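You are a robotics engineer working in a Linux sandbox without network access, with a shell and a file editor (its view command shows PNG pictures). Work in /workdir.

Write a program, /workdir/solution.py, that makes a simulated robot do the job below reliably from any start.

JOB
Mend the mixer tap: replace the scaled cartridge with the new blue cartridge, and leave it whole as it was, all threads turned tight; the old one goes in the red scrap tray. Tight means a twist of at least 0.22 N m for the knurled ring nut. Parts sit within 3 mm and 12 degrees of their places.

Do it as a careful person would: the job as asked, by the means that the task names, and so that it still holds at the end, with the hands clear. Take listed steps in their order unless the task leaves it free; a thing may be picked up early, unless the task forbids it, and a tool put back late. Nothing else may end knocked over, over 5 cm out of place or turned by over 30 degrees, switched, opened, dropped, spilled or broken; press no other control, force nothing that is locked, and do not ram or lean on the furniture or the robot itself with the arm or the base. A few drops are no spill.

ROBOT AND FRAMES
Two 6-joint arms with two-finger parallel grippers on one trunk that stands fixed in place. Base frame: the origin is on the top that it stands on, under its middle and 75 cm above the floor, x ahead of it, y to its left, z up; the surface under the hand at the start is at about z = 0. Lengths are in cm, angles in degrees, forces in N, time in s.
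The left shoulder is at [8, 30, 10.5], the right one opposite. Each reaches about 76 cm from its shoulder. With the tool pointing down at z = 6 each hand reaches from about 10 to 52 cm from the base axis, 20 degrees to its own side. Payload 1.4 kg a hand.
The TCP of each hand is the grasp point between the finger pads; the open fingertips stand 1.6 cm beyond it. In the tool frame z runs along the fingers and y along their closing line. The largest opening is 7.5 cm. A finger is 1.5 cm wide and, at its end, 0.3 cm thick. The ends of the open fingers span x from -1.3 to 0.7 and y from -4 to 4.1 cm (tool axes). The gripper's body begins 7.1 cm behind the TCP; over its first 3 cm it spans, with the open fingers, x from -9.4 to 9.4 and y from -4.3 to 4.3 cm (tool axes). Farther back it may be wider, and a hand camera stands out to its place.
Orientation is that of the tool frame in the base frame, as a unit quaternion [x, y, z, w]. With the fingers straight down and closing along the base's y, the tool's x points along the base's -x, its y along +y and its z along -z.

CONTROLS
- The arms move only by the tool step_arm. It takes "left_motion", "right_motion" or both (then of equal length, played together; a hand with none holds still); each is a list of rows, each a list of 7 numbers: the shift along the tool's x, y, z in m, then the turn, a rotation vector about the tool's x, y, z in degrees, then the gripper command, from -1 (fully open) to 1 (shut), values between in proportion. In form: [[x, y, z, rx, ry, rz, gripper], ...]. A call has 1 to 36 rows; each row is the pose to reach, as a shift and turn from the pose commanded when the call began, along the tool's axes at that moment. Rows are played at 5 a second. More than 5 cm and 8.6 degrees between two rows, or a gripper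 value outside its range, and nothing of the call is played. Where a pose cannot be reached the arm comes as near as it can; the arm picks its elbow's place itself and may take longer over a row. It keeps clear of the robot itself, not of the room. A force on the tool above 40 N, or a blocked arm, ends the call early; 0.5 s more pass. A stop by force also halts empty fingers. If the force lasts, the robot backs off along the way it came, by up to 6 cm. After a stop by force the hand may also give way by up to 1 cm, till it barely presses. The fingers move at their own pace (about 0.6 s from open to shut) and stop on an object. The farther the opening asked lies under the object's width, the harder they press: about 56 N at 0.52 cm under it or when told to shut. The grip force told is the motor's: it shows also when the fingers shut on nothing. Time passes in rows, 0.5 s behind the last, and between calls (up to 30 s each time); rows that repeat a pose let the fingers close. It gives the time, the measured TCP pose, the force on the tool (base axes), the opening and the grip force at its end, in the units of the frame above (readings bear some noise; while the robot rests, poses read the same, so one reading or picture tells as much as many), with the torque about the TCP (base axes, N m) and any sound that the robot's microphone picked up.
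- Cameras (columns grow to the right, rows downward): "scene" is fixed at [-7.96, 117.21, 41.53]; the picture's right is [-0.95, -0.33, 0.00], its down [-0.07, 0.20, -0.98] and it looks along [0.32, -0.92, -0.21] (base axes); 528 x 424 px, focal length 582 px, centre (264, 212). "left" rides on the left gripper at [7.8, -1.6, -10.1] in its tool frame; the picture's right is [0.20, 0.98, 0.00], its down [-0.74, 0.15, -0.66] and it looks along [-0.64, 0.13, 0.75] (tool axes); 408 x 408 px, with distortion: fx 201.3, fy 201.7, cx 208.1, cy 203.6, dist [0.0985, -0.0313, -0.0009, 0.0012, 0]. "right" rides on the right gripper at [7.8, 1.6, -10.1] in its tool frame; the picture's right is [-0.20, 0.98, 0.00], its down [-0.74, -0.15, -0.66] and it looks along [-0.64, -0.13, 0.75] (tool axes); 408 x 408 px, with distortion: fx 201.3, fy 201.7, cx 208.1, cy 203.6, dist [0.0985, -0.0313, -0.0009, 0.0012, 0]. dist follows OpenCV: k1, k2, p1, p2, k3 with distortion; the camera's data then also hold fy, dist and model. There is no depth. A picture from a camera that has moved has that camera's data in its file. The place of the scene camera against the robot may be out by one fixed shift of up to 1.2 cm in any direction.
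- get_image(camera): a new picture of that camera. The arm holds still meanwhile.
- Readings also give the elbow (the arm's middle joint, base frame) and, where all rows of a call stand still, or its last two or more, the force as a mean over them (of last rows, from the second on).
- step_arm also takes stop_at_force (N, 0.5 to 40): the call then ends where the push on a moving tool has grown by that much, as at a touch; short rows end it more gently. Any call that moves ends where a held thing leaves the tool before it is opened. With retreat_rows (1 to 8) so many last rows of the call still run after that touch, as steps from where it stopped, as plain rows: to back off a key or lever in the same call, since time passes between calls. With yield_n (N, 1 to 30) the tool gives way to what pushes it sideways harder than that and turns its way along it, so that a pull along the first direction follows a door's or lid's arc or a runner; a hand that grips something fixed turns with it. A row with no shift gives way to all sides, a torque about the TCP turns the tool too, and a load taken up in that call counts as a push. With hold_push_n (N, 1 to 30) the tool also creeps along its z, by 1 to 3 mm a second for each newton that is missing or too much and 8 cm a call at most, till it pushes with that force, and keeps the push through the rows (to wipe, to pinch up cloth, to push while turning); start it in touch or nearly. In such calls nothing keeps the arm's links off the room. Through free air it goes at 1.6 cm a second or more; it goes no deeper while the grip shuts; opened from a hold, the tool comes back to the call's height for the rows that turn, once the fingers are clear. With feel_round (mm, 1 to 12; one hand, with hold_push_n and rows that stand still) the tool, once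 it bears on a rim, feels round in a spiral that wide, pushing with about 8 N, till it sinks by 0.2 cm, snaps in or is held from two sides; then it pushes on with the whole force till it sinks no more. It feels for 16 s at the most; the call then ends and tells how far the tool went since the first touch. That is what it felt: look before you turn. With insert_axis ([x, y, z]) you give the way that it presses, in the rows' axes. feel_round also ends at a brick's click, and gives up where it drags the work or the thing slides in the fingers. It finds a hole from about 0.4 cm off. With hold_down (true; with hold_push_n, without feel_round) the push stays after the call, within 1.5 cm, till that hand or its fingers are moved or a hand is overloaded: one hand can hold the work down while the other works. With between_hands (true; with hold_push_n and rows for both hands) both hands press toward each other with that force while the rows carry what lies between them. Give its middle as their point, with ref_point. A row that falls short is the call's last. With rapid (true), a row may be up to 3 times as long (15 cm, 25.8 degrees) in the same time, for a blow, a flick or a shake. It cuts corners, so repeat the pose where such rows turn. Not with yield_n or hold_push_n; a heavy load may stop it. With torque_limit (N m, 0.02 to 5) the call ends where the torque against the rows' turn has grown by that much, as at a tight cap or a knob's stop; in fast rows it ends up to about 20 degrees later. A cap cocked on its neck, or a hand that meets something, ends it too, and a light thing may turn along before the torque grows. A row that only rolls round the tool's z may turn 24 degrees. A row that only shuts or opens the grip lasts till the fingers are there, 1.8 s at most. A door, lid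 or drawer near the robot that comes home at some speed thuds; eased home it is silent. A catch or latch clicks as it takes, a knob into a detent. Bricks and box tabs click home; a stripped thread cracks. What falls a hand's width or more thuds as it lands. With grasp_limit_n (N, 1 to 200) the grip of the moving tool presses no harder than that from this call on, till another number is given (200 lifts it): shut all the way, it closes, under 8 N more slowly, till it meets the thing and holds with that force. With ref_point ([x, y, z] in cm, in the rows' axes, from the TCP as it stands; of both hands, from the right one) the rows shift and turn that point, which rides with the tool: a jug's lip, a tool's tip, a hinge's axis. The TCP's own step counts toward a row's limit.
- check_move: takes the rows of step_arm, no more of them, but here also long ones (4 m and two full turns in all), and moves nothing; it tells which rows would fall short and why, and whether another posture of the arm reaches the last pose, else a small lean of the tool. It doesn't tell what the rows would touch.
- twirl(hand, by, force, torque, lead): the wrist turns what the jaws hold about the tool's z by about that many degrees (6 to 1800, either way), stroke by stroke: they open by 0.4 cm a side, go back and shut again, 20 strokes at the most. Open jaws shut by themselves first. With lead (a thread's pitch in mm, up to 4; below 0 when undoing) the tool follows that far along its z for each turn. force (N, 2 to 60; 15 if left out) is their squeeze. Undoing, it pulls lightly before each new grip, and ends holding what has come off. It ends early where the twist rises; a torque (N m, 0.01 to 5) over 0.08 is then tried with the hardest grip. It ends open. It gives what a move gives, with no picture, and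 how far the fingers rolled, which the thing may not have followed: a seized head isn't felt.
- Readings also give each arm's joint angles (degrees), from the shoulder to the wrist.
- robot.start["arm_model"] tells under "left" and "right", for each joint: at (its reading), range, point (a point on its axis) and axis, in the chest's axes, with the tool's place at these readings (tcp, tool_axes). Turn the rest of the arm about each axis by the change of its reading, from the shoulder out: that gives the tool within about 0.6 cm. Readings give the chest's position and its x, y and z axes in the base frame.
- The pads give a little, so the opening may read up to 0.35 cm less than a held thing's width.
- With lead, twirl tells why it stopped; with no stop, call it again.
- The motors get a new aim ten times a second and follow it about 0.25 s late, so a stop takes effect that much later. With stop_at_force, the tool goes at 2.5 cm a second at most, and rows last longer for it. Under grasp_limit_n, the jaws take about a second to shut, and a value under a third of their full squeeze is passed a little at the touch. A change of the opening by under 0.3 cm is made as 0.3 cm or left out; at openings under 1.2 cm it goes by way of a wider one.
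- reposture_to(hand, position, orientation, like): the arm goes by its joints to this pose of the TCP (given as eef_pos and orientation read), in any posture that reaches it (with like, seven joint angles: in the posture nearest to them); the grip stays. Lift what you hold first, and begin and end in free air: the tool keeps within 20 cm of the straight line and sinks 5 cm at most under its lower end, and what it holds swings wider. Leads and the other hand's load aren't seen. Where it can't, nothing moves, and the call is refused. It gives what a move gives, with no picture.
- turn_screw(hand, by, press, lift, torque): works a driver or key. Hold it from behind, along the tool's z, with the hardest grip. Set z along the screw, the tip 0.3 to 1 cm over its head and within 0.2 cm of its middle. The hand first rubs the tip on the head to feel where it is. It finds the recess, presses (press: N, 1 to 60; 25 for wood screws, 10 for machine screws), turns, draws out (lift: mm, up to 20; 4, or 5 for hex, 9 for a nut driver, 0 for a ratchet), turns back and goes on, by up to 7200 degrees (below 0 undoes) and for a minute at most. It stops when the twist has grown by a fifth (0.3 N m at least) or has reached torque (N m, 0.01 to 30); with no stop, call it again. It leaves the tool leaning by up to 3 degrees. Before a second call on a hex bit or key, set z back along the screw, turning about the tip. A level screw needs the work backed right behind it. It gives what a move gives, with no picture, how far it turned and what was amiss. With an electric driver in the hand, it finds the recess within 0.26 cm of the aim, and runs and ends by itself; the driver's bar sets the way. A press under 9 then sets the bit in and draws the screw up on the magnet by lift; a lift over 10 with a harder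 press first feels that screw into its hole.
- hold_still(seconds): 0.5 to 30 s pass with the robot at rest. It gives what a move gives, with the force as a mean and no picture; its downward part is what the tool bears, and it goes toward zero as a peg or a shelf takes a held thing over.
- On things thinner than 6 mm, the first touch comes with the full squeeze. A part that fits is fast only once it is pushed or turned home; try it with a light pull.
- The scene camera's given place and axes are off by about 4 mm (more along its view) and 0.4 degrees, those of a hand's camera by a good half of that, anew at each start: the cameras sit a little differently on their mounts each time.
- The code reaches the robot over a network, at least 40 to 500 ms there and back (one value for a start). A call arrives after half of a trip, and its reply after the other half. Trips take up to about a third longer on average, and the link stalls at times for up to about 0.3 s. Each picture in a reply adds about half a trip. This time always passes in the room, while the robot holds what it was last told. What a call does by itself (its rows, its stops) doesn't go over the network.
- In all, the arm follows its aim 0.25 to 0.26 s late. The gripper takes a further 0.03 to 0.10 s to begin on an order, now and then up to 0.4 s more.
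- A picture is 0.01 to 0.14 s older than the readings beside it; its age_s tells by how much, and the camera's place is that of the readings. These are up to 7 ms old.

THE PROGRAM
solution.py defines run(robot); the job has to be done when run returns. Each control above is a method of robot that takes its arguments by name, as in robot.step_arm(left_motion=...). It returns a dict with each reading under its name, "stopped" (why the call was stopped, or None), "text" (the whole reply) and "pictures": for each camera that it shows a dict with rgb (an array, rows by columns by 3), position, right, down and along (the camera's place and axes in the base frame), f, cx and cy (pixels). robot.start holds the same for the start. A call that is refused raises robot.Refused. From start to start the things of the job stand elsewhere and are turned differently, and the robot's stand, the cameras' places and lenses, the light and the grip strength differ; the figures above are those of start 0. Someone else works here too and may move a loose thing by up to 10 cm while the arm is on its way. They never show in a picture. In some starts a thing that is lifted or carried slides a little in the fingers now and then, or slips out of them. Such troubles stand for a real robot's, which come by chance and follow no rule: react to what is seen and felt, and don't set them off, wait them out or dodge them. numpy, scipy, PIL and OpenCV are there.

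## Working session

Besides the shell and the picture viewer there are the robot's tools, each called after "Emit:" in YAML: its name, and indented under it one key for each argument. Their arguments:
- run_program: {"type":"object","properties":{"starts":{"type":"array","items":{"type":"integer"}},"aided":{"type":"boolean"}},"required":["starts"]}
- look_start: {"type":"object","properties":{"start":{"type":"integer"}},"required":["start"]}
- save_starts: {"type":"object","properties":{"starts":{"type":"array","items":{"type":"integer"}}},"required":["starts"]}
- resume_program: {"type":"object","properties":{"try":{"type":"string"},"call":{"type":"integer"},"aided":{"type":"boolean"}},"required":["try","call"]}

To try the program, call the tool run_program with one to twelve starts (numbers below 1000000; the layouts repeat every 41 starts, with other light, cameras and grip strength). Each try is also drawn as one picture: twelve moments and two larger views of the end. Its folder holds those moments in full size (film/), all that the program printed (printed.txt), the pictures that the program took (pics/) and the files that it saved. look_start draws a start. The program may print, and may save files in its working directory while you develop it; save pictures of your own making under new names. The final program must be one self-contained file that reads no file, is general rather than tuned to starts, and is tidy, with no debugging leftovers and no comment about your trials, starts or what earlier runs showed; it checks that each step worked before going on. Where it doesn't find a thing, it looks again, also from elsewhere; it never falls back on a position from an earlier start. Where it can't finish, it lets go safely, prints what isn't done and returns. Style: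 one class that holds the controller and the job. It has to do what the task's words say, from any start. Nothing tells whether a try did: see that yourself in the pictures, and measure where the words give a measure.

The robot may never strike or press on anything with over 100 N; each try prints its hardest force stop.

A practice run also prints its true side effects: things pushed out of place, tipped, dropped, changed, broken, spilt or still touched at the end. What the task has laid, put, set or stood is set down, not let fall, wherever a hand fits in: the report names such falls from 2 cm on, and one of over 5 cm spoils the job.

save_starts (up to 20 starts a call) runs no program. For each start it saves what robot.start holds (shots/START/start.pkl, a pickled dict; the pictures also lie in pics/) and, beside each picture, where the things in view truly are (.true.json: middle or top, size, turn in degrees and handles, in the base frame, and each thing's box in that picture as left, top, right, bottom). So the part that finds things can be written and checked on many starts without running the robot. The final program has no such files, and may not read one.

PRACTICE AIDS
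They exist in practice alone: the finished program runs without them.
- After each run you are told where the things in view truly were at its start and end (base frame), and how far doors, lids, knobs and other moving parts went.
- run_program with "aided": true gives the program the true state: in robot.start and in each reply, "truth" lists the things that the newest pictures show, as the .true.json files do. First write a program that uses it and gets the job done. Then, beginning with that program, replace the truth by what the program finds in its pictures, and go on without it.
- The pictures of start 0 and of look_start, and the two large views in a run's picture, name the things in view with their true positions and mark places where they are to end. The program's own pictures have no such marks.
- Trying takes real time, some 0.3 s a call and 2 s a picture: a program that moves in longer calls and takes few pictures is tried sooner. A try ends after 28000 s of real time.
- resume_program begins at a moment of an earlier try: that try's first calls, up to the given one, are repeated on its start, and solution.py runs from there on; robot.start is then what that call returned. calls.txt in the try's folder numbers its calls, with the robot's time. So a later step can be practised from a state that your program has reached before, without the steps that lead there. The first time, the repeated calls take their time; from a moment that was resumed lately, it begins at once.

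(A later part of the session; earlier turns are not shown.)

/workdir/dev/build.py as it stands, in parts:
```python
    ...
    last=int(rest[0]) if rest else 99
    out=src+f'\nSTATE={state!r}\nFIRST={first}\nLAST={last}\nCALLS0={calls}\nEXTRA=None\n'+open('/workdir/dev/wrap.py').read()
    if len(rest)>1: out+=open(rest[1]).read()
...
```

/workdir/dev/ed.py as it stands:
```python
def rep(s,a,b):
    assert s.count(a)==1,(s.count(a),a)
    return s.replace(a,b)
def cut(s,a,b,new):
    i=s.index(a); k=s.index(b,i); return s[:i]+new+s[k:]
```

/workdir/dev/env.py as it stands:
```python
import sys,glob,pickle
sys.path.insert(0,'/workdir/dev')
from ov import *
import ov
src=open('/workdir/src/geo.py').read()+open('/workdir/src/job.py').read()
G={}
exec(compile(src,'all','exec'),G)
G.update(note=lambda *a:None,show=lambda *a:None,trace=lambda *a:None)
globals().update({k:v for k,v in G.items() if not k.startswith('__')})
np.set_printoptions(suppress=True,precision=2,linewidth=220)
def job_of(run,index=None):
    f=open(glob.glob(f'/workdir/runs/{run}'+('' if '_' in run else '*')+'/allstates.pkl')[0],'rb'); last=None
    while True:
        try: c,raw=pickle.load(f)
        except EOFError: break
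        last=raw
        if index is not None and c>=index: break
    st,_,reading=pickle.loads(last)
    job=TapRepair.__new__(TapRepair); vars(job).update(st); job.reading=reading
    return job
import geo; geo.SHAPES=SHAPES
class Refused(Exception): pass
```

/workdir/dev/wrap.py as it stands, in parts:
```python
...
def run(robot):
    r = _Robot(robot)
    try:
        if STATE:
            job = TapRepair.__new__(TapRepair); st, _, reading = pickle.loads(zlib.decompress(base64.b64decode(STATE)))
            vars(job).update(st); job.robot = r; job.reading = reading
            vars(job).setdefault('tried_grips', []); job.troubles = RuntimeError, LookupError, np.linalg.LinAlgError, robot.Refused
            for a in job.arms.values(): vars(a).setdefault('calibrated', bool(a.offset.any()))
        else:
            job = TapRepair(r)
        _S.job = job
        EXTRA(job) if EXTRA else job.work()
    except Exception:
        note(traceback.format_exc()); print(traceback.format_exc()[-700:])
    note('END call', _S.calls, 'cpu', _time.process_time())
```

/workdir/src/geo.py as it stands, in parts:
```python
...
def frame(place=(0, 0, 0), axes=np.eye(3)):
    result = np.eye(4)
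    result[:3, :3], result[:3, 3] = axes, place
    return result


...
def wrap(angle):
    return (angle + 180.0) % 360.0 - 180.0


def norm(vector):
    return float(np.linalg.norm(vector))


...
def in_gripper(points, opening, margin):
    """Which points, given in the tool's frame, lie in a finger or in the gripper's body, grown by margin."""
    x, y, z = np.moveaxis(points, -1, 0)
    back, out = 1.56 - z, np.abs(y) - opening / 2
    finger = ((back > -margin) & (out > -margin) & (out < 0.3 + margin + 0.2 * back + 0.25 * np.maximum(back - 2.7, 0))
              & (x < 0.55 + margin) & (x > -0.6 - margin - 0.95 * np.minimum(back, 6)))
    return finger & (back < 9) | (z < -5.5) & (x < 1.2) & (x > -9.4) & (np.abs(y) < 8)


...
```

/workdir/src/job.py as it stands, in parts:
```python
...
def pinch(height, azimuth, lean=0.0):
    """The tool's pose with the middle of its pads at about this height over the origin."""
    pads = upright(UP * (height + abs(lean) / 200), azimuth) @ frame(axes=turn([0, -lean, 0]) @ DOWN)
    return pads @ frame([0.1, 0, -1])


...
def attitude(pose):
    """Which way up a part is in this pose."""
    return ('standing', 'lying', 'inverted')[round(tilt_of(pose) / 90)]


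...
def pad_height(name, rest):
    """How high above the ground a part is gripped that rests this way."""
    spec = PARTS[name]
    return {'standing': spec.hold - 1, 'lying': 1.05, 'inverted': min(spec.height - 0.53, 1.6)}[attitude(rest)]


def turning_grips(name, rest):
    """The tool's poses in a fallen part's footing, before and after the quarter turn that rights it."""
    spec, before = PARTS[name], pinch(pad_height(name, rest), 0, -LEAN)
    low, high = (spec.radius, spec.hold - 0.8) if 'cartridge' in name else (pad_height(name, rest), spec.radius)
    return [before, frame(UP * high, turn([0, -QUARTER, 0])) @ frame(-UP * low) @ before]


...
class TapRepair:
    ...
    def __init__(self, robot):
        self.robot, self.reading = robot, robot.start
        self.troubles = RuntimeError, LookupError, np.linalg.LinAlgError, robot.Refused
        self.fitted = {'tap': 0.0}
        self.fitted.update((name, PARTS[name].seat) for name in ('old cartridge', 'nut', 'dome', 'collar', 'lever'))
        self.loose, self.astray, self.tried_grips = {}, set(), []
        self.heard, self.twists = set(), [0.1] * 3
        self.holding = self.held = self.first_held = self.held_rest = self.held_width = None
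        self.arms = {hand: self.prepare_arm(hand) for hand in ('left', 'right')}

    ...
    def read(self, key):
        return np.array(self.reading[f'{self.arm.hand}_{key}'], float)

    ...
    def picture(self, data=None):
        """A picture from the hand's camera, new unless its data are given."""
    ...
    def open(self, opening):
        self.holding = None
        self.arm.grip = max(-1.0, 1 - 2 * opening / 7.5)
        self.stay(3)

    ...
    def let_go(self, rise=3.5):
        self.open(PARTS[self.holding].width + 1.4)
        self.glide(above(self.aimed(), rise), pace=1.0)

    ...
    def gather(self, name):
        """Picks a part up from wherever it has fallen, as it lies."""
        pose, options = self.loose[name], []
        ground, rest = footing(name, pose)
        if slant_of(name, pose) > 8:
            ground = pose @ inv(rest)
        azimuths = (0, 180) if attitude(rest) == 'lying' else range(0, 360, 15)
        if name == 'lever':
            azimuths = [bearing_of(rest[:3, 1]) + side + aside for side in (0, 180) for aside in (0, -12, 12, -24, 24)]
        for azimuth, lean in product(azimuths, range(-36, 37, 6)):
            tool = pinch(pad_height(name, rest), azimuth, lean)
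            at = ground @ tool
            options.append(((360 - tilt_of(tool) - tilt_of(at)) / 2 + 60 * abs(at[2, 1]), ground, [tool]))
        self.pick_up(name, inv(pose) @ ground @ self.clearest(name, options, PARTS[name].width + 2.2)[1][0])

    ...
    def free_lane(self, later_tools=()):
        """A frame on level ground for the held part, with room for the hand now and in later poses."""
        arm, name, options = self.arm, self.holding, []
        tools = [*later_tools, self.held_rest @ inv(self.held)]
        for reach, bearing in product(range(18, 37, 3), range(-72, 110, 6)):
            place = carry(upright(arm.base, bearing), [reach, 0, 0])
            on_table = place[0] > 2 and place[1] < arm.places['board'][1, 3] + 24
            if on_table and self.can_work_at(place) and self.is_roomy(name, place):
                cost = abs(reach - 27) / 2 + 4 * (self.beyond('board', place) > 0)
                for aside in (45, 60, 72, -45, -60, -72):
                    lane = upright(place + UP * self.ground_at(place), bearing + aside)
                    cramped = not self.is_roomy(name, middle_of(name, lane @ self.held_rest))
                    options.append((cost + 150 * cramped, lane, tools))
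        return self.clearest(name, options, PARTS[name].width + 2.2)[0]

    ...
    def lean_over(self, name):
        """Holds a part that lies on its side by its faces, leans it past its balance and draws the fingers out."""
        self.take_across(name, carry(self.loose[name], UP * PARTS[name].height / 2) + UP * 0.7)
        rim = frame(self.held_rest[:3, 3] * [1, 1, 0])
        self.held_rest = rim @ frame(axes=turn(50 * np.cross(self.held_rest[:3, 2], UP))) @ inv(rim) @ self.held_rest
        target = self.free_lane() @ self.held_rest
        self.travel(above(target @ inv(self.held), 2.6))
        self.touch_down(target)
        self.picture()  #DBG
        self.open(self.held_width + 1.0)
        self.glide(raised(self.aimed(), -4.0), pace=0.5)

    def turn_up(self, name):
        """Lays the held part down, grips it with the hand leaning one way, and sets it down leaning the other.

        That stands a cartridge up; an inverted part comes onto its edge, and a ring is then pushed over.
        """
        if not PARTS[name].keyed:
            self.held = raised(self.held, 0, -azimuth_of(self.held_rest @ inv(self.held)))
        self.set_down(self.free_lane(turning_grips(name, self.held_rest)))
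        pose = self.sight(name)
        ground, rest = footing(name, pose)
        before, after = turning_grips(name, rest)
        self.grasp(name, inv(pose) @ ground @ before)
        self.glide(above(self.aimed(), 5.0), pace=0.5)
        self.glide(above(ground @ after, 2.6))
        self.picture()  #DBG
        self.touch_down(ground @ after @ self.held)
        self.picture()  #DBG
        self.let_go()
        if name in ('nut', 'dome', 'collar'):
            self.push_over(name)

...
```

Emit:
run_program:
  starts: [292,293,294,295,296,297,298,299,300,301,302,303]
  aided: true

```text
start 292: the program ran to its end; ended at 3122 s after 1534 calls; force stops 0; side effects: none; picture: runs/042_start292/film.png
truly, at the start (base frame, cm): mixer tap middle [23.0, 7.8, 4.9], turned -126.0 degrees; blue cartridge middle [36.4, 27.7, 4.5], turned -97.0 degrees; dome cover middle [24.4, 6.8, 9.6], turned -126.0 degrees; mixer lever middle [22.1, 8.5, 13.2], turned -126.0 degrees; red scrap tray top [26.0, -20.9, 0.4], turned -91.0 degrees; spare parts board middle [30.3, 34.5, 0.6], turned -97.0 degrees; red scrap tray middle [26.0, -20.9, 1.1], turned -91.0 degrees; mixer tap leaflet middle [54.8, -4.8, 13.3], turned -103.0 degrees
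truly, at the end (base frame, cm): mixer tap middle [23.0, 7.8, 4.9], turned -126.0 degrees; blue cartridge middle [35.5, 28.6, 2.3], turned 162.0 degrees; red collar ring middle [30.6, 42.0, 1.6], turned -70.0 degrees; knurled ring nut middle [39.3, 41.4, 1.8], turned 71.0 degrees; dome cover middle [30.0, 31.8, 2.2], turned -70.0 degrees; mixer lever middle [20.3, 44.7, 2.3], turned -124.0 degrees; scaled cartridge middle [25.2, -19.2, 3.8], turned -98.0 degrees; red scrap tray top [26.0, -20.9, 0.4], turned -91.0 degrees; spare parts board middle [30.3, 34.5, 0.6], turned -97.0 degrees
['0:0', '1:1', '2:1', '3:1', '4:1', '5:0', '6:2', '7:FAIL']

start 293: the program ran to its end; ended at 2913 s after 1501 calls; force stops 0; side effects: none; picture: runs/042_start293/film.png
truly, at the start (base frame, cm): mixer tap middle [34.0, 14.8, 4.9], turned -112.0 degrees; blue cartridge middle [39.3, 38.1, 4.5], turned -86.0 degrees; dome cover middle [35.6, 14.2, 9.6], turned -112.0 degrees; mixer lever middle [33.0, 15.2, 13.2], turned -112.0 degrees; red scrap tray top [29.5, -9.4, 0.4], turned -87.0 degrees; spare parts board middle [32.1, 43.6, 0.6], turned -86.0 degrees; mixer tap leaflet middle [57.3, 12.8, 13.3], turned -90.0 degrees; red scrap tray middle [29.5, -9.4, 1.1], turned -87.0 degrees
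truly, at the end (base frame, cm): mixer tap middle [34.0, 14.8, 4.9], turned -112.0 degrees; dome cover middle [35.6, 14.2, 9.6], turned 68.0 degrees; mixer lever middle [33.0, 15.2, 13.2], turned -111.0 degrees; scaled cartridge middle [28.5, -6.4, 1.5], turned 32.0 degrees; red scrap tray top [29.5, -9.4, 0.4], turned -87.0 degrees; spare parts board middle [32.1, 43.6, 0.6], turned -86.0 degrees; mixer tap leaflet middle [57.3, 12.8, 13.3], turned -90.0 degrees
['0:0', '1:1', '2:1', '3:2', '4:2', '5:0', '6:2', '7:3', '8:1', '9:1', '10:1', '11:1', '12:0']

start 294: the program ran to its end; ended at 4411 s after 1831 calls; force stops 0; side effects: none; picture: runs/042_start294/film.png
truly, at the start (base frame, cm): mixer tap middle [35.6, 14.4, 4.9], turned -99.0 degrees; blue cartridge middle [38.2, 38.9, 4.5], turned -69.0 degrees; red collar ring middle [37.3, 14.1, 11.2], turned -99.0 degrees; dome cover middle [37.3, 14.1, 9.6], turned -99.0 degrees; mixer lever middle [34.5, 14.5, 13.2], turned -99.0 degrees; red scrap tray top [28.4, -7.2, 0.4], turned -74.0 degrees; mixer tap leaflet middle [58.3, 23.0, 13.3], turned -88.0 degrees; spare parts board middle [29.7, 42.1, 0.6], turned -69.0 degrees; red scrap tray middle [28.4, -7.2, 1.1], turned -74.0 degrees
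truly, at the end (base frame, cm): mixer tap middle [35.6, 14.4, 4.9], turned -99.0 degrees; red collar ring middle [37.3, 14.1, 11.2], turned 173.0 degrees; dome cover middle [37.3, 14.1, 9.6], turned -62.0 degrees; mixer lever middle [34.5, 14.5, 13.2], turned -98.0 degrees; scaled cartridge middle [26.9, -4.2, 1.8], turned -165.0 degrees; spare parts board middle [29.7, 42.1, 0.6], turned -69.0 degrees; mixer tap leaflet middle [58.3, 23.0, 13.3], turned -88.0 degrees
['0:0', '1:1', '2:1', '3:1', '4:3', '5:0', '6:1', '7:1', '8:1', '9:1', '10:2', '11:1', '12:0']

start 295: the program ran to its end; ended at 2607 s after 1007 calls; force stops 0; side effects: none; picture: runs/042_start295/film.png
truly, at the start (base frame, cm): mixer tap middle [23.4, 3.0, 4.9], turned -145.0 degrees; blue cartridge middle [38.2, 27.6, 4.5], turned -89.0 degrees; dome cover middle [24.3, 1.6, 9.6], turned -145.0 degrees; mixer lever middle [22.7, 3.9, 13.2], turned -145.0 degrees; red scrap tray top [33.8, -23.5, 0.4], turned -124.0 degrees; spare parts board middle [31.3, 33.5, 0.6], turned -89.0 degrees; red scrap tray middle [33.8, -23.5, 1.1], turned -124.0 degrees; mixer tap leaflet middle [57.1, 7.7, 13.3], turned -91.0 degrees
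truly, at the end (base frame, cm): mixer tap middle [23.4, 3.0, 4.9], turned -145.0 degrees; blue cartridge middle [38.2, 38.6, 2.6], turned 11.0 degrees; red collar ring middle [29.9, 25.7, 1.6], turned 99.0 degrees; knurled ring nut middle [26.9, 33.6, 1.8], turned -66.0 degrees; dome cover middle [21.5, 40.6, 2.2], turned -116.0 degrees; mixer lever middle [31.5, 37.9, 2.3], turned 0.0 degrees; scaled cartridge middle [33.1, -23.4, 1.5], turned 56.0 degrees; red scrap tray top [33.8, -23.5, 0.4], turned -124.0 degrees; spare parts board middle [31.3, 33.5, 0.6], turned -89.0 degrees
['0:0', '1:2', '2:1', '3:1', '4:1', '5:0', '6:1', '7:FAIL']

start 296: the program ran to its end; ended at 2091 s after 999 calls; force stops 0; side effects: mx worn was dropped, not set down; picture: runs/042_start296/film.png
truly, at the start (base frame, cm): mixer tap middle [20.7, 6.3, 4.9], turned -121.0 degrees; blue cartridge middle [39.4, 29.0, 4.5], turned -87.0 degrees; dome cover middle [22.2, 5.5, 9.6], turned -121.0 degrees; mixer lever middle [19.8, 6.9, 13.2], turned -121.0 degrees; red scrap tray top [29.3, -22.5, 0.4], turned -98.0 degrees; spare parts board middle [32.3, 34.6, 0.6], turned -87.0 degrees; red scrap tray middle [29.3, -22.5, 1.1], turned -98.0 degrees; mixer tap leaflet middle [58.0, 10.7, 13.3], turned -92.0 degrees
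truly, at the end (base frame, cm): mixer tap middle [20.7, 6.3, 4.9], turned -121.0 degrees; blue cartridge middle [37.7, 36.6, 2.2], turned 99.0 degrees; red collar ring middle [28.1, 42.0, 1.6], turned -164.0 degrees; knurled ring nut middle [23.2, 36.9, 1.8], turned -67.0 degrees; dome cover middle [35.6, 43.3, 2.2], turned -21.0 degrees; mixer lever middle [27.8, 32.5, 2.3], turned -56.0 degrees; scaled cartridge middle [28.6, -22.7, 1.5], turned 107.0 degrees; red scrap tray top [29.3, -22.5, 0.4], turned -98.0 degrees; spare parts board middle [32.3, 34.6, 0.6], turned -87.0 degrees
['0:0', '1:1', '2:1', '3:1', '4:1', '5:0', '6:1', '7:FAIL']

start 297: the program ran to its end; ended at 1329 s after 383 calls; force stops 0; side effects: none; picture: runs/042_start297/film.png
truly, at the start (base frame, cm): mixer tap middle [30.0, 13.4, 4.9], turned -152.0 degrees; blue cartridge middle [39.3, 35.9, 4.5], turned -95.0 degrees; red collar ring middle [30.8, 11.9, 11.2], turned -152.0 degrees; dome cover middle [30.8, 11.9, 9.6], turned -152.0 degrees; mixer lever middle [29.5, 14.4, 13.2], turned -152.0 degrees; red scrap tray top [27.2, -11.0, 0.4], turned -100.0 degrees; spare parts board middle [33.0, 42.5, 0.6], turned -95.0 degrees; mixer tap leaflet middle [57.5, 17.5, 13.3], turned -90.0 degrees; red scrap tray middle [27.2, -11.0, 1.1], turned -100.0 degrees
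truly, at the end (base frame, cm): mixer tap middle [30.0, 13.4, 4.9], turned -152.0 degrees; blue cartridge middle [39.3, 35.9, 4.5], turned -95.0 degrees; red collar ring middle [32.0, 41.7, 1.6], turned 84.0 degrees; knurled ring nut middle [30.8, 11.9, 9.5], turned -152.0 degrees; mixer lever middle [26.6, 38.5, 2.3], turned -6.0 degrees; scaled cartridge middle [30.7, 12.0, 10.1], turned -152.0 degrees; red scrap tray top [27.2, -11.0, 0.4], turned -100.0 degrees; spare parts board middle [33.0, 42.5, 0.6], turned -95.0 degrees; mixer tap leaflet middle [57.5, 17.5, 13.3], turned -90.0 degrees
['0:0', '1:1', '2:1', '3:NOTFOUND']

start 298: the program ran to its end; ended at 3133 s after 1624 calls; force stops 0; side effects: none; picture: runs/042_start298/film.png
truly, at the start (base frame, cm): mixer tap middle [34.1, 18.5, 4.9], turned -62.0 degrees; blue cartridge middle [35.4, 37.7, 4.5], turned -87.0 degrees; red collar ring middle [35.6, 19.3, 11.2], turned -62.0 degrees; dome cover middle [35.6, 19.3, 9.6], turned -62.0 degrees; mixer lever middle [33.1, 18.0, 13.2], turned -62.0 degrees; spare parts board middle [28.2, 43.3, 0.6], turned -87.0 degrees; mixer tap leaflet middle [58.1, 15.4, 13.3], turned -88.0 degrees; red scrap tray middle [28.2, -10.2, 1.1], turned -60.0 degrees
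truly, at the end (base frame, cm): mixer tap middle [34.1, 18.5, 4.9], turned -62.0 degrees; red collar ring middle [35.6, 19.3, 11.2], turned 149.0 degrees; dome cover middle [35.6, 19.3, 9.6], turned 119.0 degrees; mixer lever middle [33.1, 18.0, 13.2], turned -62.0 degrees; scaled cartridge middle [26.8, -7.3, 1.5], turned 29.0 degrees; red scrap tray top [28.2, -10.2, 0.4], turned -60.0 degrees; spare parts board middle [28.2, 43.3, 0.6], turned -87.0 degrees; mixer tap leaflet middle [58.6, 15.4, 13.3], turned -89.0 degrees
['0:0', '1:1', '2:1', '3:2', '4:2', '5:0', '6:1', '7:1', '8:2', '9:1', '10:2', '11:1', '12:0']

start 299: the program ran to its end; ended at 4794 s after 2000 calls; force stops 0; side effects: mx worn was dropped, not set down; picture: runs/042_start299/film.png
truly, at the start (base frame, cm): mixer tap middle [29.3, 16.1, 4.9], turned -92.0 degrees; blue cartridge middle [38.8, 38.6, 4.5], turned -92.0 degrees; dome cover middle [31.0, 16.0, 9.6], turned -92.0 degrees; mixer lever middle [28.2, 16.1, 13.2], turned -92.0 degrees; red scrap tray top [26.8, -7.8, 0.4], turned -66.0 degrees; spare parts board middle [32.2, 44.8, 0.6], turned -92.0 degrees; mixer tap leaflet middle [54.3, 7.8, 13.3], turned -86.0 degrees; red scrap tray middle [26.8, -7.8, 1.1], turned -66.0 degrees
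truly, at the end (base frame, cm): mixer tap middle [29.3, 16.1, 4.9], turned -92.0 degrees; dome cover middle [31.0, 16.1, 9.6], turned 79.0 degrees; mixer lever middle [28.2, 16.1, 13.2], turned -91.0 degrees; scaled cartridge middle [25.5, -5.0, 1.5], turned 25.0 degrees; red scrap tray top [26.9, -7.8, 0.4], turned -66.0 degrees; spare parts board middle [32.3, 44.7, 0.6], turned -92.0 degrees
['0:0', '1:1', '2:1', '3:1', '4:3', '5:0', '6:2', '7:1', '8:1', '9:2', '10:1', '11:2', '12:0']

start 300: the program ran to its end; ended at 3163 s after 1402 calls; force stops 0; side effects: none; picture: runs/042_start300/film.png
truly, at the start (base frame, cm): mixer tap middle [27.7, 9.4, 4.9], turned -54.0 degrees; blue cartridge middle [39.6, 32.7, 4.5], turned -89.0 degrees; dome cover middle [29.0, 10.4, 9.6], turned -54.0 degrees; mixer lever middle [26.8, 8.7, 13.2], turned -54.0 degrees; red scrap tray top [35.9, -16.9, 0.4], turned -120.0 degrees; spare parts board middle [32.7, 38.6, 0.6], turned -89.0 degrees; red scrap tray middle [35.9, -16.9, 1.1], turned -120.0 degrees; mixer tap leaflet middle [58.2, 10.0, 13.3], turned -91.0 degrees
truly, at the end (base frame, cm): mixer tap middle [27.7, 9.4, 4.9], turned -54.0 degrees; dome cover middle [29.1, 10.4, 9.6], turned -139.0 degrees; mixer lever middle [26.8, 8.8, 13.2], turned -54.0 degrees; scaled cartridge middle [35.2, -17.9, 1.7], turned -59.0 degrees; red scrap tray top [35.9, -16.9, 0.4], turned -120.0 degrees; spare parts board middle [32.7, 38.6, 0.6], turned -89.0 degrees
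['0:0', '1:1', '2:2', '3:1', '4:1', '5:0', '6:1', '7:1', '8:1', '9:2', '10:1', '11:1', '12:0']

start 301: the program ran to its end; ended at 504 s after 159 calls; force stops 0; side effects: none; picture: runs/042_start301/film.png
truly, at the start (base frame, cm): mixer tap middle [21.3, -0.6, 4.9], turned -103.0 degrees; blue cartridge middle [37.0, 19.5, 4.5], turned -92.0 degrees; dome cover middle [23.0, -1.0, 9.6], turned -103.0 degrees; mixer lever middle [20.3, -0.3, 13.2], turned -103.0 degrees; red scrap tray top [33.8, -27.9, 0.4], turned -99.0 degrees; red scrap tray middle [33.8, -27.9, 1.1], turned -99.0 degrees; spare parts board middle [30.4, 25.7, 0.6], turned -92.0 degrees; mixer tap leaflet middle [56.8, -15.7, 13.3], turned -93.0 degrees
truly, at the end (base frame, cm): mixer tap middle [21.3, -0.6, 4.9], turned -103.0 degrees; blue cartridge middle [37.0, 19.5, 4.5], turned -92.0 degrees; red collar ring middle [40.1, -14.7, 1.3], turned -165.0 degrees; dome cover middle [23.0, -1.0, 9.6], turned -103.0 degrees; mixer lever middle [25.2, 26.3, 2.3], turned -89.0 degrees; scaled cartridge middle [22.8, -0.9, 10.1], turned -103.0 degrees; red scrap tray top [33.8, -27.9, 0.4], turned -99.0 degrees; spare parts board middle [30.4, 25.7, 0.6], turned -92.0 degrees
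['0:0', '1:1', '2:NOTFOUND']

start 302: the program ran to its end; ended at 3609 s after 1953 calls; force stops 0; side effects: none; picture: runs/042_start302/film.png
truly, at the start (base frame, cm): mixer tap middle [20.9, -0.9, 4.9], turned -84.0 degrees; blue cartridge middle [38.1, 17.2, 4.5], turned -89.0 degrees; dome cover middle [22.6, -0.7, 9.6], turned -84.0 degrees; mixer lever middle [19.8, -1.0, 13.2], turned -84.0 degrees; red scrap tray top [28.5, -26.2, 0.4], turned -109.0 degrees; spare parts board middle [31.2, 23.1, 0.6], turned -89.0 degrees; red scrap tray middle [28.5, -26.2, 1.1], turned -109.0 degrees; mixer tap leaflet middle [57.4, -2.9, 13.3], turned -85.0 degrees
truly, at the end (base frame, cm): mixer tap middle [20.9, -0.9, 4.9], turned -84.0 degrees; dome cover middle [22.6, -0.7, 9.6], turned 6.0 degrees; mixer lever middle [19.8, -1.0, 13.2], turned -84.0 degrees; scaled cartridge middle [30.1, -26.4, 1.5], turned -77.0 degrees; red scrap tray top [29.1, -26.0, 0.4], turned -109.0 degrees; spare parts board middle [31.2, 23.1, 0.6], turned -89.0 degrees
['0:0', '1:1', '2:1', '3:1', '4:1', '5:0', '6:5', '7:1', '8:1', '9:1', '10:1', '11:1', '12:0']

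start 303: the program ran to its end; ended at 3512 s after 1636 calls; force stops 0; side effects: mx worn was dropped, not set down; picture: runs/042_start303/film.png
truly, at the start (base frame, cm): mixer tap middle [20.3, -3.7, 4.9], turned -72.0 degrees; blue cartridge middle [36.2, 15.4, 4.5], turned -100.0 degrees; dome cover middle [21.9, -3.2, 9.6], turned -72.0 degrees; mixer lever middle [19.2, -4.1, 13.2], turned -72.0 degrees; red scrap tray top [26.6, -26.4, 0.4], turned -94.0 degrees; spare parts board middle [30.5, 22.5, 0.6], turned -100.0 degrees; red scrap tray middle [26.6, -26.4, 1.1], turned -94.0 degrees; mixer tap leaflet middle [57.2, -3.5, 13.3], turned -87.0 degrees
truly, at the end (base frame, cm): mixer tap middle [20.3, -3.7, 4.9], turned -72.0 degrees; dome cover middle [21.9, -3.2, 9.6], turned 48.0 degrees; mixer lever middle [19.2, -4.1, 13.2], turned -71.0 degrees; scaled cartridge middle [25.7, -26.9, 1.5], turned 100.0 degrees; red scrap tray top [26.6, -26.5, 0.4], turned -94.0 degrees; spare parts board middle [30.5, 22.5, 0.6], turned -100.0 degrees
['0:0', '1:1', '2:1', '3:1', '4:3', '5:0', '6:1', '7:1', '8:1', '9:1', '10:2', '11:1', '12:0']
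```

```bash
cd /workdir; for n in 292 295 296; do r=runs/042_start$n; echo "=== $r"; awk '/^===== 7/{p=1} p' $r/log.txt | grep -nE '^(TROUBLE|DROP|examined|clearest|=====|GRASP)|truth' | cut -c1-180; done; tail -n +1 runs/042_start297/log.txt | grep -E "DROP|truth|TROUBLE" | tail -8 | cut -c1-200
```

```text
=== runs/042_start292
1:===== 7 refit ['new cartridge'] call 997 cpu 304.04
2:GRASP new cartridge [-0.   -0.15  5.16  2.36 -2.36 89.98]
38:      truth blue.cart [36.4, 27.6, 6.3] y-97 t0
41:DROP new cartridge [36.71, 27.71, 16.41]
43:TROUBLE the new cartridge slipped out of the fingers ['refit', 'p', 'put_on', 'travel', 'play', 'lose_hold']
47:      truth blue.cart [31.9, 28.0, 2.6] y-96 t82
277:examined new cartridge [32.16 28.32  2.99] tilt 81.80 yaw 170.45 score 157.37
279:clearest 4.47 [31.05 28.42  1.89] 174.60 [  0.1   -0.     2.05   0.     0.   180.  ]
280:GRASP new cartridge [  -0.8    -0.06    4.45  125.17    4.53 -125.17]
301:      truth colla.ring [30.6, 42.1, 1.6] y-70 t0
315:      truth blue.cart [32.6, 27.8, 3.5] y-96 t102; dome.cove [30.0, 31.8, 2.2] y-70 t0; mixer.leve [20.3, 44.7, 2.3] y-124 t0
318:clearest 17.03 [36.   30.    1.42] 72.00 [ 0.51  0.    2.1   0.   36.    0.  ]
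320:      truth blue.cart [35.3, 28.8, 5.1] y160 t100
343:TROUBLE the new cartridge slipped out of the fingers ['refit', 'put_by', 'turn_up', 'set_down', 'touch_down', 'sink', 'glide', 'play', 'lose_hold']
347:      truth blue.cart [34.5, 27.9, 2.3] y112 t90
390:examined new cartridge [34.61 28.4   2.71] tilt 90.64 yaw 28.16 score 119.29
392:clearest 1.20 [35.48 28.76  1.45] 22.91 [-0.1   0.    2.05  0.    0.    0.  ]
393:GRASP new cartridge [ -0.8    0.07   4.24  -4.15 -90.57  -4.1 ]
430:      truth blue.cart [34.4, 27.8, 4.0] y114 t91
433:clearest 14.42 [36.   30.    1.42] 72.00 [ 0.51  0.    2.1   0.   36.    0.  ]
435:      truth blue.cart [35.5, 28.9, 4.9] y169 t92
456:      truth blue.cart [35.4, 28.7, 2.3] y163 t90
460:GRASP new cartridge [ -0.85   0.08   4.85  -2.54 -54.14  -4.96]
495:TROUBLE the fingers missed the new cartridge ['refit', 'put_by', 'turn_up', 'grasp', 'take_hold']
498:      truth ring.nut [39.1, 41.2, 1.8] y67 t0
547:examined new cartridge [35.42 29.08  2.55] tilt 87.57 yaw 80.09 score 154.04
549:clearest 4.15 [35.68 29.98  1.34] 73.99 [-0.1   0.    2.05  0.    0.    0.  ]
550:GRASP new cartridge [ -0.8    0.09   4.28  -4.67 -87.48  -4.87]
586:      truth blue.cart [35.4, 28.6, 4.1] y163 t90
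589:clearest 14.45 [36.   30.    1.42] 72.00 [ 0.51  0.    2.1   0.   36.    0.  ]
591:      truth blue.cart [35.5, 28.7, 5.3] y153 t88
614:      truth blue.cart [35.5, 28.6, 2.3] y162 t90
618:GRASP new cartridge [ -0.84   0.09   4.85  -2.9  -54.12  -5.68]
649:TROUBLE the fingers missed the new cartridge ['refit', 'put_by', 'turn_up', 'grasp', 'take_hold']
652:      truth ring.nut [39.5, 41.2, 1.8] y69 t0
698:examined new cartridge [35.54 29.12  2.68] tilt 89.67 yaw 79.47 score 149.17
700:clearest 4.10 [35.81 30.02  1.44] 73.23 [-0.1   0.    2.05  0.    0.    0.  ]
701:GRASP new cartridge [ -0.8    0.09   4.25  -4.89 -89.57  -4.91]
738:      truth blue.cart [35.5, 28.6, 4.2] y165 t91
741:clearest 14.54 [36.   30.    1.42] 72.00 [ 0.51  0.    2.1   0.   36.    0.  ]
743:      truth blue.cart [35.5, 28.7, 5.2] y160 t89
767:      truth blue.cart [35.4, 28.6, 2.3] y163 t90
771:GRASP new cartridge [ -0.84   0.09   4.86  -2.98 -54.03  -5.83]
802:TROUBLE the fingers missed the new cartridge ['refit', 'put_by', 'turn_up', 'grasp', 'take_hold']
805:      truth ring.nut [39.1, 41.4, 1.8] y68 t0
853:examined new cartridge [35.43 29.1   2.6 ] tilt 87.37 yaw 79.70 score 147.22
855:clearest 4.14 [35.69 30.    1.4 ] 73.86 [-0.1   0.    2.05  0.    0.    0.  ]
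856:GRASP new cartridge [ -0.8    0.08   4.29  -4.45 -87.29  -4.66]
891:      truth blue.cart [35.5, 28.6, 4.1] y162 t90
894:clearest 14.44 [36.   30.    1.42] 72.00 [ 0.51  0.    2.1   0.   36.    0.  ]
896:      truth blue.cart [35.3, 28.6, 5.2] y153 t88
920:      truth blue.cart [35.4, 28.6, 2.3] y162 t90
924:GRASP new cartridge [ -0.84   0.09   4.85  -2.79 -54.11  -5.46]
959:TROUBLE the fingers missed the new cartridge ['refit', 'put_by', 'turn_up', 'grasp', 'take_hold']
962:      truth ring.nut [39.3, 41.3, 1.8] y69 t0
1008:examined new cartridge [35.46 29.02  2.61] tilt 87.38 yaw 79.56 score 153.67
1010:clearest 4.12 [35.72 29.92  1.41] 73.50 [-0.1   0.    2.05  0.    0.    0.  ]
1011:GRASP new cartridge [ -0.8    0.08   4.29  -4.62 -87.29  -4.84]
1049:      truth blue.cart [35.6, 28.7, 4.2] y164 t90
1052:clearest 14.40 [36.   30.    1.42] 72.00 [ 0.51  0.    2.1   0.   36.    0.  ]
1054:      truth blue.cart [35.5, 28.6, 5.2] y164 t91
1078:      truth blue.cart [35.6, 28.7, 2.3] y163 t90
1082:GRASP new cartridge [ -0.84   0.09   4.86  -2.84 -53.99  -5.56]
1115:TROUBLE the fingers missed the new cartridge ['refit', 'put_by', 'turn_up', 'grasp', 'take_hold']
1118:      truth colla.ring [30.6, 42.0, 1.6] y-70 t0; ring.nut [39.3, 41.4, 1.8] y70 t0
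1166:examined new cartridge [35.59 29.14  2.69] tilt 89.61 yaw 79.66 score 153.72
1168:clearest 4.13 [35.85 30.04  1.44] 73.73 [-0.1   0.    2.05  0.    0.    0.  ]
1169:GRASP new cartridge [ -0.8    0.08   4.26  -4.64 -89.53  -4.67]
1202:      truth blue.cart [35.7, 28.6, 4.0] y164 t90
1205:clearest 14.46 [36.   30.    1.42] 72.00 [ 0.51  0.    2.1   0.   36.    0.  ]
1207:      truth blue.cart [35.3, 28.6, 5.1] y155 t89
1231:      truth blue.cart [35.4, 28.6, 2.3] y162 t90
1235:GRASP new cartridge [ -0.85   0.09   4.85  -2.73 -54.15  -5.34]
1268:TROUBLE the fingers missed the new cartridge ['refit', 'put_by', 'turn_up', 'grasp', 'take_hold']
1271:      truth ring.nut [39.5, 41.5, 1.8] y71 t0
1321:examined new cartridge [35.5  29.07  2.52] tilt 90.10 yaw 77.71 score 149.06
1323:clearest 4.05 [35.79 29.96  1.27] 72.40 [-0.1   0.    2.05  0.    0.    0.  ]
1324:GRASP new cartridge [ -0.8    0.07   4.25  -4.17 -90.03  -4.17]
1359:      truth blue.cart [35.4, 28.6, 4.2] y162 t90
1362:clearest 14.51 [36.   30.    1.42] 72.00 [ 0.51  0.    2.1   0.   36.    0.  ]
1364:      truth blue.cart [35.4, 28.5, 5.3] y151 t88
1386:      truth blue.cart [35.4, 28.6, 2.3] y162 t90
1390:GRASP new cartridge [ -0.85   0.08   4.85  -2.54 -54.1   -4.97]
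1427:TROUBLE the fingers missed the new cartridge ['refit', 'put_by', 'turn_up', 'grasp', 'take_hold']
=== runs/042_start295
1:===== 7 refit ['new cartridge'] call 830 cpu 631.35
5:GRASP new cartridge [-0.   -0.15  5.16  2.36 -2.36 89.98]
41:      truth blue.cart [38.1, 27.6, 6.5] y-89 t0
44:DROP new cartridge [38.25, 24.99, 17.29]
46:TROUBLE the new cartridge slipped out of the fingers ['refit', 'p', 'put_on', 'travel', 'play', 'lose_hold']
50:      truth blue.cart [33.2, 27.4, 2.6] y-96 t82; colla.ring [29.9, 25.7, 1.6] y99 t180
269:examined new cartridge [32.58 27.87  3.33] tilt 80.89 yaw 171.34 score 108.25
271:clearest 4.79 [31.46 27.99  2.25] 173.89 [  0.2   -0.     2.06   9.42  -0.   179.75]
272:GRASP new cartridge [  -0.81   -0.04    4.55  119.16    2.65 -132.35]
307:TROUBLE the fingers missed the new cartridge ['refit', 'put_by', 'gather', 'pick_up', 'grasp', 'take_hold']
310:      truth blue.cart [33.3, 27.5, 2.6] y-97 t81
519:examined new cartridge [32.59 27.94  3.4 ] tilt 80.21 yaw 169.04 score 115.00
521:clearest 31.25 [31.46 28.08  2.32] 173.12 [  0.67  -0.     1.98  55.62  -0.   171.19]
522:GRASP new cartridge [  -0.73   -0.05    5.02   80.06    2.85 -157.12]
774:examined new cartridge [32.6  28.01  3.37] tilt 80.09 yaw 170.98 score 108.19
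776:TROUBLE the new cartridge has moved ['refit', 'put_by', 'gather', 'pick_up', 'grasp', 'come_to', 'sight']
994:examined new cartridge [32.59 27.94  3.47] tilt 79.93 yaw 171.36 score 116.58
996:clearest 105.22 [31.45 28.08  2.4 ] 173.14 [  0.2   -0.     2.06   9.42  -0.   179.75]
997:GRASP new cartridge [  -0.81   -0.03    4.55  119.55    1.86 -132.77]
1034:TROUBLE the fingers missed the new cartridge ['refit', 'put_by', 'gather', 'pick_up', 'grasp', 'take_hold']
1037:      truth blue.cart [33.2, 27.4, 2.6] y-96 t82
1256:examined new cartridge [32.5  27.91  3.38] tilt 81.12 yaw 172.29 score 116.03
1258:clearest 131.79 [31.38 28.03  2.29] 174.20 [  0.67  -0.     1.98  55.62  -0.   171.19]
1259:GRASP new cartridge [  -0.73   -0.02    5.02   80.94    1.36 -158.85]
1297:      truth blue.cart [33.3, 27.4, 4.3] y-96 t81
1300:TROUBLE the new cartridge is out of reach ['refit', 'put_by', 'turn_up', 'free_lane', 'clearest']
1302:TROUBLE the new cartridge is out of reach ['refit', 'put_by', 'turn_up', 'free_lane', 'clearest']
1304:TROUBLE the new cartridge is out of reach ['refit', 'put_by', 'turn_up', 'free_lane', 'clearest']
1306:TROUBLE the new cartridge is out of reach ['refit', 'put_by', 'turn_up', 'free_lane', 'clearest']
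1308:TROUBLE the new cartridge is out of reach ['refit', 'put_by', 'turn_up', 'free_lane', 'clearest']
1311:      truth blue.cart [28.3, 33.2, 18.0] y-84 t58
1314:clearest 15.35 [37.93 38.33  1.81] -78.10 [  -0.62   -0.02    5.09   77.15   -0.33 -159.9 ]
1316:      truth blue.cart [38.4, 38.6, 5.1] y13 t90
=== runs/042_start296
1:===== 7 refit ['new cartridge'] call 855 cpu 257.73
5:GRASP new cartridge [-0.   -0.15  5.16  2.36 -2.36 89.98]
41:      truth blue.cart [39.2, 29.5, 6.1] y-88 t1
44:DROP new cartridge [39.77, 29.51, 16.06]
46:TROUBLE the new cartridge slipped out of the fingers ['refit', 'p', 'put_on', 'travel', 'play', 'lose_hold']
50:      truth blue.cart [37.8, 37.4, 2.2] y-107 t90
267:examined new cartridge [38.7  37.31  2.33] tilt 88.40 yaw -165.76 score 136.44
269:clearest 1.73 [37.81 37.6   1.11] 161.56 [  0.1   -0.     2.05   0.     0.   180.  ]
270:GRASP new cartridge [  -0.67    0.43    4.47 -107.06   31.38  110.08]
303:TROUBLE the fingers missed the new cartridge ['refit', 'put_by', 'gather', 'pick_up', 'grasp', 'take_hold']
306:      truth blue.cart [37.9, 37.5, 2.2] y-108 t90
519:examined new cartridge [38.8  37.5   2.36] tilt 88.33 yaw -153.25 score 145.52
521:clearest 34.09 [37.91 37.79  1.14] 161.50 [  0.59  -0.     2.02  46.59  -0.   173.87]
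522:GRASP new cartridge [ -0.53   0.53   4.96 -67.21  28.01 120.44]
555:      truth blue.cart [38.4, 37.5, 4.1] y-109 t90
558:TROUBLE the new cartridge is out of reach ['refit', 'put_by', 'turn_up', 'free_lane', 'clearest']
560:TROUBLE the new cartridge is out of reach ['refit', 'put_by', 'turn_up', 'free_lane', 'clearest']
562:TROUBLE the new cartridge is out of reach ['refit', 'put_by', 'turn_up', 'free_lane', 'clearest']
564:TROUBLE the new cartridge is out of reach ['refit', 'put_by', 'turn_up', 'free_lane', 'clearest']
566:TROUBLE the new cartridge is out of reach ['refit', 'put_by', 'turn_up', 'free_lane', 'clearest']
568:TROUBLE the new cartridge is out of reach ['refit', 'put_by', 'turn_up', 'free_lane', 'clearest']
570:TROUBLE the new cartridge is out of reach ['refit', 'put_by', 'turn_up', 'free_lane', 'clearest']
573:      truth blue.cart [30.1, 34.7, 18.4] y-105 t67
      truth ring.nut [30.8, 11.9, 9.5] y-152 t0; dome.cove [31.2, 11.6, 15.8] y-152 t4
      truth dome.cove [30.7, 41.7, 19.0] y-95 t9
DROP dome [26.99, 48.27, 18.0]
    #159 t397.3 n17 l [25.7  51.06  5.7 ] err [ 1.58 -2.11 12.67] [ 4.3 -3.6 -5. ] F [-0.2, -1.0, -0.4] T [-0.03, 0.06, 0.03] w 0.00 0.10 DROPPED 
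TROUBLE the dome slipped out of the fingers ['remove', 'put_by', 'set_down', 'travel', 'play', 'lose_hold']
      truth dome.cove [53.5, 58.6, 1.1] y-89 t0; mixer.leve [26.6, 38.5, 2.3] y-6 t0
TROUBLE the dome was not found ['remove', 'put_by', 'find_part']
TROUBLE the dome was not found ['remove', 'put_by', 'find_part']
```

```bash
cd /workdir && for n in 292 295 296; do grep -B3 "fingers missed the new" runs/042_start$n/log.txt | grep -E "^ +#" | cut -c1-170 | head -9; echo; done; echo successes; for r in runs/042_start*; do awk '/^GRASP (new|old) cartridge/{g=$0; p=1} p&&/ n7 /{print substr(g,1,70), $(NF-2), $(NF-1), $NF; p=0}' $r/log.txt; done | grep -E "\[ *-0\.[5-9]"
```

```text
    #1135 t2320.0 n2 l [35.81 30.29  3.36] err [-0.   -0.03 -0.02] [ 0.1 -0.   0.2] F [3.4, 1.6, -1.5] T [-0.03, -0.01, 0.0] w 3.86 0.10  
    #1136 t2322.3 n7 l [35.81 30.29  3.36] err [ 0.01 -0.04 -0.01] [ 0.1 -0.   0.2] F [4.3, 2.3, -0.3] T [0.01, 0.0, -0.03] w 2.64 58.90  
    #1137 t2323.9 n4 l [35.81 30.29  3.36] err [ 0.01 -0.04 -0.01] [ 0.1 -0.   0.2] F [4.0, 1.6, -1.0] T [-0.05, 0.01, -0.03] w 3.63 0.20  
    #1199 t2449.5 n2 l [35.93 30.26  3.31] err [0.05 0.02 0.02] [ 0.   0.  -0.3] F [-1.4, -0.3, 2.6] T [-0.03, 0.0, -0.05] w 3.76 0.00  
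    #1200 t2451.9 n7 l [35.93 30.26  3.31] err [0.02 0.02 0.03] [ 0.   0.  -0.3] F [4.1, 1.8, 5.3] T [0.72, -0.35, -0.07] w 2.64 58.80  
    #1201 t2454.4 n4 l [35.93 30.26  3.31] err [0.04 0.02 0.07] [ 0.   0.  -0.3] F [-0.3, -0.2, 0.4] T [-0.03, -0.01, 0.01] w 3.63 0.10  
    #1265 t2581.4 n2 l [35.8  30.24  3.29] err [-0.01 -0.   -0.03] [0.  0.3 0.4] F [-1.7, -1.1, 1.9] T [0.0, 0.06, 0.03] w 3.76 0.10  
    #1266 t2583.8 n7 l [35.8  30.24  3.29] err [-0.03 -0.03  0.01] [-0.   0.3  0.2] F [2.6, 2.2, 2.9] T [0.51, -0.15, -0.06] w 2.54 59.20  
    #1267 t2585.5 n4 l [35.8  30.24  3.29] err [ 0.04  0.01 -0.06] [0.1 0.  0.4] F [0.8, 0.6, 1.2] T [-0.02, 0.03, 0.0] w 3.63 0.00  

    #886 t2284.2 n2 l [31.88 27.93  4.22] err [0.06 0.03 0.05] [0.1 0.  0.2] F [0.0, 0.3, -0.5] T [-0.01, 0.01, 0.05] w 3.83 0.00  
    #887 t2286.4 n7 l [31.88 27.93  4.22] err [0.07 0.03 0.06] [0.1 0.  0.2] F [0.1, -0.4, -0.1] T [-0.03, 0.03, 0.02] w 2.32 59.30  
    #888 t2287.9 n4 l [31.88 27.93  4.22] err [-0.02  0.03 -0.  ] [0.1 0.1 0.2] F [2.3, -0.8, -0.1] T [-0.05, 0.02, 0.05] w 3.62 0.10  
    #949 t2475.0 n2 l [31.86 27.96  4.28] err [ 0.08 -0.01  0.02] [-0.  -0.   0.1] F [5.6, -0.9, -0.5] T [-0.07, -0.02, 0.08] w 3.80 0.10  
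    #950 t2477.2 n7 l [31.86 27.96  4.28] err [-0.06  0.01  0.04] [-0.  -0.   0.1] F [4.9, -0.4, 0.5] T [-0.03, 0.04, 0.04] w 2.29 58.90  
    #951 t2478.8 n4 l [31.86 27.96  4.28] err [-0.05  0.04  0.06] [-0.  -0.1  0.1] F [4.6, -1.5, 0.0] T [-0.02, 0.0, 0.02] w 3.60 0.00  

    #910 t1909.5 n2 l [38.01 37.63  3.11] err [ 0.06  0.02 -0.09] [-0.  -0.3  0.2] F [-3.0, -0.1, 0.1] T [0.05, 0.06, 0.04] w 3.78 0.00  
    #911 t1911.9 n7 l [38.01 37.63  3.11] err [ 0.13  0.04 -0.07] [-0.  -0.4  0.2] F [-5.6, -2.3, 0.1] T [0.07, -0.01, 0.0] w 2.35 58.00  
    #912 t1913.7 n4 l [38.01 37.63  3.11] err [ 0.14  0.02 -0.06] [-0.1 -0.4  0.1] F [-1.5, -1.1, -0.1] T [0.04, -0.04, 0.05] w 3.56 0.00  

successes
GRASP old cartridge [ -0.59   0.     5.12  -0.   -30.     0.  ] w 3.80 0.10
GRASP new cartridge [  -0.8    -0.06    4.45  125.17    4.53 -125.17] w 1.32 59.00
GRASP new cartridge [ -0.8    0.07   4.24  -4.15 -90.57  -4.1 ] w 1.55 59.20
GRASP new cartridge [ -0.85   0.08   4.85  -2.54 -54.14  -4.96] w 2.64 58.90
GRASP new cartridge [ -0.8    0.09   4.28  -4.67 -87.48  -4.87] w 1.55 58.80
GRASP new cartridge [ -0.84   0.09   4.85  -2.9  -54.12  -5.68] w 2.64 58.80
GRASP new cartridge [ -0.8    0.09   4.25  -4.89 -89.57  -4.91] w 1.55 58.90
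GRASP new cartridge [ -0.84   0.09   4.86  -2.98 -54.03  -5.83] w 2.54 59.20
GRASP new cartridge [ -0.8    0.08   4.29  -4.45 -87.29  -4.66] w 1.58 59.50
GRASP new cartridge [ -0.84   0.09   4.85  -2.79 -54.11  -5.46] w 2.54 59.00
GRASP new cartridge [ -0.8    0.08   4.29  -4.62 -87.29  -4.84] w 1.55 58.80
GRASP new cartridge [ -0.84   0.09   4.86  -2.84 -53.99  -5.56] w 2.57 59.00
GRASP new cartridge [ -0.8    0.08   4.26  -4.64 -89.53  -4.67] w 1.55 58.80
GRASP new cartridge [ -0.85   0.09   4.85  -2.73 -54.15  -5.34] w 2.44 58.90
GRASP new cartridge [ -0.8    0.07   4.25  -4.17 -90.03  -4.17] w 1.55 59.40
GRASP new cartridge [ -0.85   0.08   4.85  -2.54 -54.1   -4.97] w 2.38 59.50
GRASP old cartridge [  -0.79    0.1     4.49 -120.44    7.79  126.24] w 2.18 51.00
GRASP old cartridge [ -0.83   0.09   4.08  -5.44 -99.16  -4.63] w 1.56 51.40
GRASP new cartridge [  -0.86    0.12    3.94 -151.94   10.33   88.4 ] w 2.35 50.80
GRASP new cartridge [  -0.74    0.09    3.74   -7.56 -121.34   -4.23] w 3.81 0.10
GRASP new cartridge [ -0.84   0.11   4.86  -3.55 -53.78  -6.99] w 1.56 52.70
GRASP old cartridge [ -0.8    0.08   4.25  -4.51 -89.92  -4.51] w 1.61 58.20
GRASP new cartridge [ -0.56   0.57   4.25 -35.61 -85.11 -35.43] w 1.61 58.20
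GRASP new cartridge [ -0.59   0.6    4.86 -21.42 -51.1  -41.99] w 1.61 58.60
GRASP old cartridge [ -0.57   0.56   4.25 -34.77 -84.73 -34.95] w 1.57 58.60
GRASP new cartridge [  -0.81   -0.04    4.55  119.16    2.65 -132.35] w 2.32 59.30
GRASP new cartridge [  -0.81   -0.03    4.55  119.55    1.86 -132.77] w 2.29 58.90
GRASP new cartridge [  -0.73   -0.02    5.02   80.94    1.36 -158.85] w 1.59 59.50
GRASP old cartridge [ -0.8    0.08   4.25  -4.26 -90.25  -4.24] w 1.56 58.30
GRASP new cartridge [  -0.67    0.43    4.47 -107.06   31.38  110.08] w 2.35 58.00
GRASP new cartridge [ -0.53   0.53   4.96 -67.21  28.01 120.44] w 3.76 0.00
GRASP old cartridge [ -0.71   0.42   4.07 -26.58 -97.37 -22.3 ] w 1.56 53.30
GRASP old cartridge [ -0.79  -0.28   4.36  14.22 -83.13  15.79] w 1.56 50.60
GRASP old cartridge [ -0.68   0.42   4.28 -24.16 -85.53 -25.04] w 1.56 51.00
GRASP new cartridge [  -0.77    0.11    3.78   -8.28 -118.53   -4.9 ] w 1.60 50.80
GRASP new cartridge [ -0.84   0.11   4.86  -3.56 -53.82  -7.01] w 1.60 50.70
GRASP old cartridge [  -0.82   -0.09    4.06    5.22 -100.55    4.33] w 1.57 53.50
GRASP new cartridge [ -0.81   0.09   4.17  -5.42 -94.36  -5.01] w 1.57 52.90
GRASP new cartridge [ -0.84   0.1    4.86  -3.04 -53.98  -5.97] w 1.57 52.20
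GRASP old cartridge [ -0.53   0.53   4.96 -67.35  27.71 120.93] w 1.59 59.00
GRASP new cartridge [  -0.7     0.4     3.93  -28.5  -105.99  -20.39] w 1.61 58.80
GRASP new cartridge [ -0.73   0.42   4.86 -14.11 -52.67 -27.73] w 1.61 59.20
GRASP old cartridge [ -0.55   0.58   4.25 -36.14 -84.89 -35.98] w 1.59 50.10
```

```bash
cd /workdir && for r in runs/0[23]*_start* runs/04*_start*; do [ -f $r/log.txt ] && grep -B2 "slipped out" $r/log.txt | awk '/DROPPED/{d=1} /slipped out/{if(!d) print $3,$4; d=0}'; done | sed 's/ slipped//' | sort | uniq -c; grep -h "^GRASP" runs/0[23]*_start*/log.txt runs/04*_start*/log.txt | awk '{print $2}' | sort | uniq -c
```

```text
      4 collar
      2 dome
     18 lever
      1 new cartridge
      3 nut
      2 {name}
    249 collar
    292 dome
    454 lever
    186 new
    349 nut
    145 old
```

```bash
cd /workdir && cp src/geo.py dev/geo_v10.py && cat > /tmp/e.py <<'EOF'
import sys; sys.path.insert(0,'/workdir/dev')
from ed import *
g=open('/workdir/src/geo.py').read()
g=rep(g,"(z < -5.5) & (x < 1.2) & (x > -9.4) & (np.abs(y) < 8)","(z < margin - 5.5) & (x < 1.2) & (x > -9.4 - margin) & (np.abs(y) < 8)")
open('/workdir/src/geo.py','w').write(g)
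s=open('/workdir/src/job.py').read()
s=rep(s,"self.loose, self.astray, self.tried_grips = {}, set(), []","self.loose, self.astray, self.tried_grips, self.tried_lanes = {}, set(), [], []")
s=rep(s,'''            tool = pinch(pad_height(name, rest), azimuth, lean)
            at = ground @ tool
''','''            # The fingers' broad side must stay off a cartridge's shoulder.
            shift = frame([0.4 * ('cartridge' in name and attitude(rest) == 'lying' and azimuth == 180), 0, 0])
            tool = shift @ pinch(pad_height(name, rest), azimuth, lean)
            at = ground @ tool
''')
s=rep(s,'''                for aside in (45, 60, 72, -45, -60, -72):
''','''                cost += 30 * sum(norm((place - tried)[:2]) < 7 for tried in self.tried_lanes)
                for aside in (45, 60, 72, 90, -45, -60, -72, -90):
''')
s=rep(s,"options.append((cost + 150 * cramped, lane, tools))","options.append((cost + 150 * cramped + 30 * (abs(aside) == 90), lane, tools))")
s=rep(s,'''        before, after = turning_grips(name, rest)
''','''        before, after = turning_grips(name, rest)
        self.tried_lanes.append(ground[:3, 3])
''')
s=rep(s,'''        self.picture()  #DBG
        self.let_go()
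''','''        self.picture()  #DBG
        self.let_go()
        self.tried_lanes.clear()
''')
open('/workdir/src/job.py','w').write(s)
w=open('/workdir/dev/wrap.py').read()
w=rep(w,"vars(job).setdefault('tried_grips', []);","vars(job).setdefault('tried_grips', []); vars(job).setdefault('tried_lanes', []);")
open('/workdir/dev/wrap.py','w').write(w)
w=open('/workdir/dev/env.py').read()
w=rep(w,"job.reading=reading","job.reading=reading; vars(job).setdefault('tried_lanes',[])")
open('/workdir/dev/env.py','w').write(w)
EOF
python3 /tmp/e.py; awk 'length>120 && !/#DBG/' src/*.py
grep -B1 -m1 "cartridge is out of reach" runs/042_start29[56]/log.txt | cut -c1-100; grep -B4 -m1 "cartridge is out of reach" runs/042_start29[56]/log.txt | grep "#" | cut -c1-100;  grep -B4 "clearest 14.45" runs/042_start292/log.txt | grep "#" | cut -c1-60
```

```text
runs/042_start295/log.txt-      [fit246]
runs/042_start295/log.txt:TROUBLE the new cartridge is out of reach ['refit', 'put_by', 'turn_up', '
--
runs/042_start296/log.txt-      [fit180]
runs/042_start296/log.txt:TROUBLE the new cartridge is out of reach ['refit', 'put_by', 'turn_up', '
runs/042_start295/log.txt-    #984 t2558.7 n5 l [31.71 27.91  6.21] err [-0.09  0.12 -0.26] [ 0.1 -0
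runs/042_start296/log.txt-    #940 t1991.9 n5 l [38.04 37.88  5.19] err [ 0.33  0.02 -0.1 ] [ 0.1 -0
    #1168 t2402.1 n7 l [35.81 29.93  5.32] err [-0.   -0.06 
```

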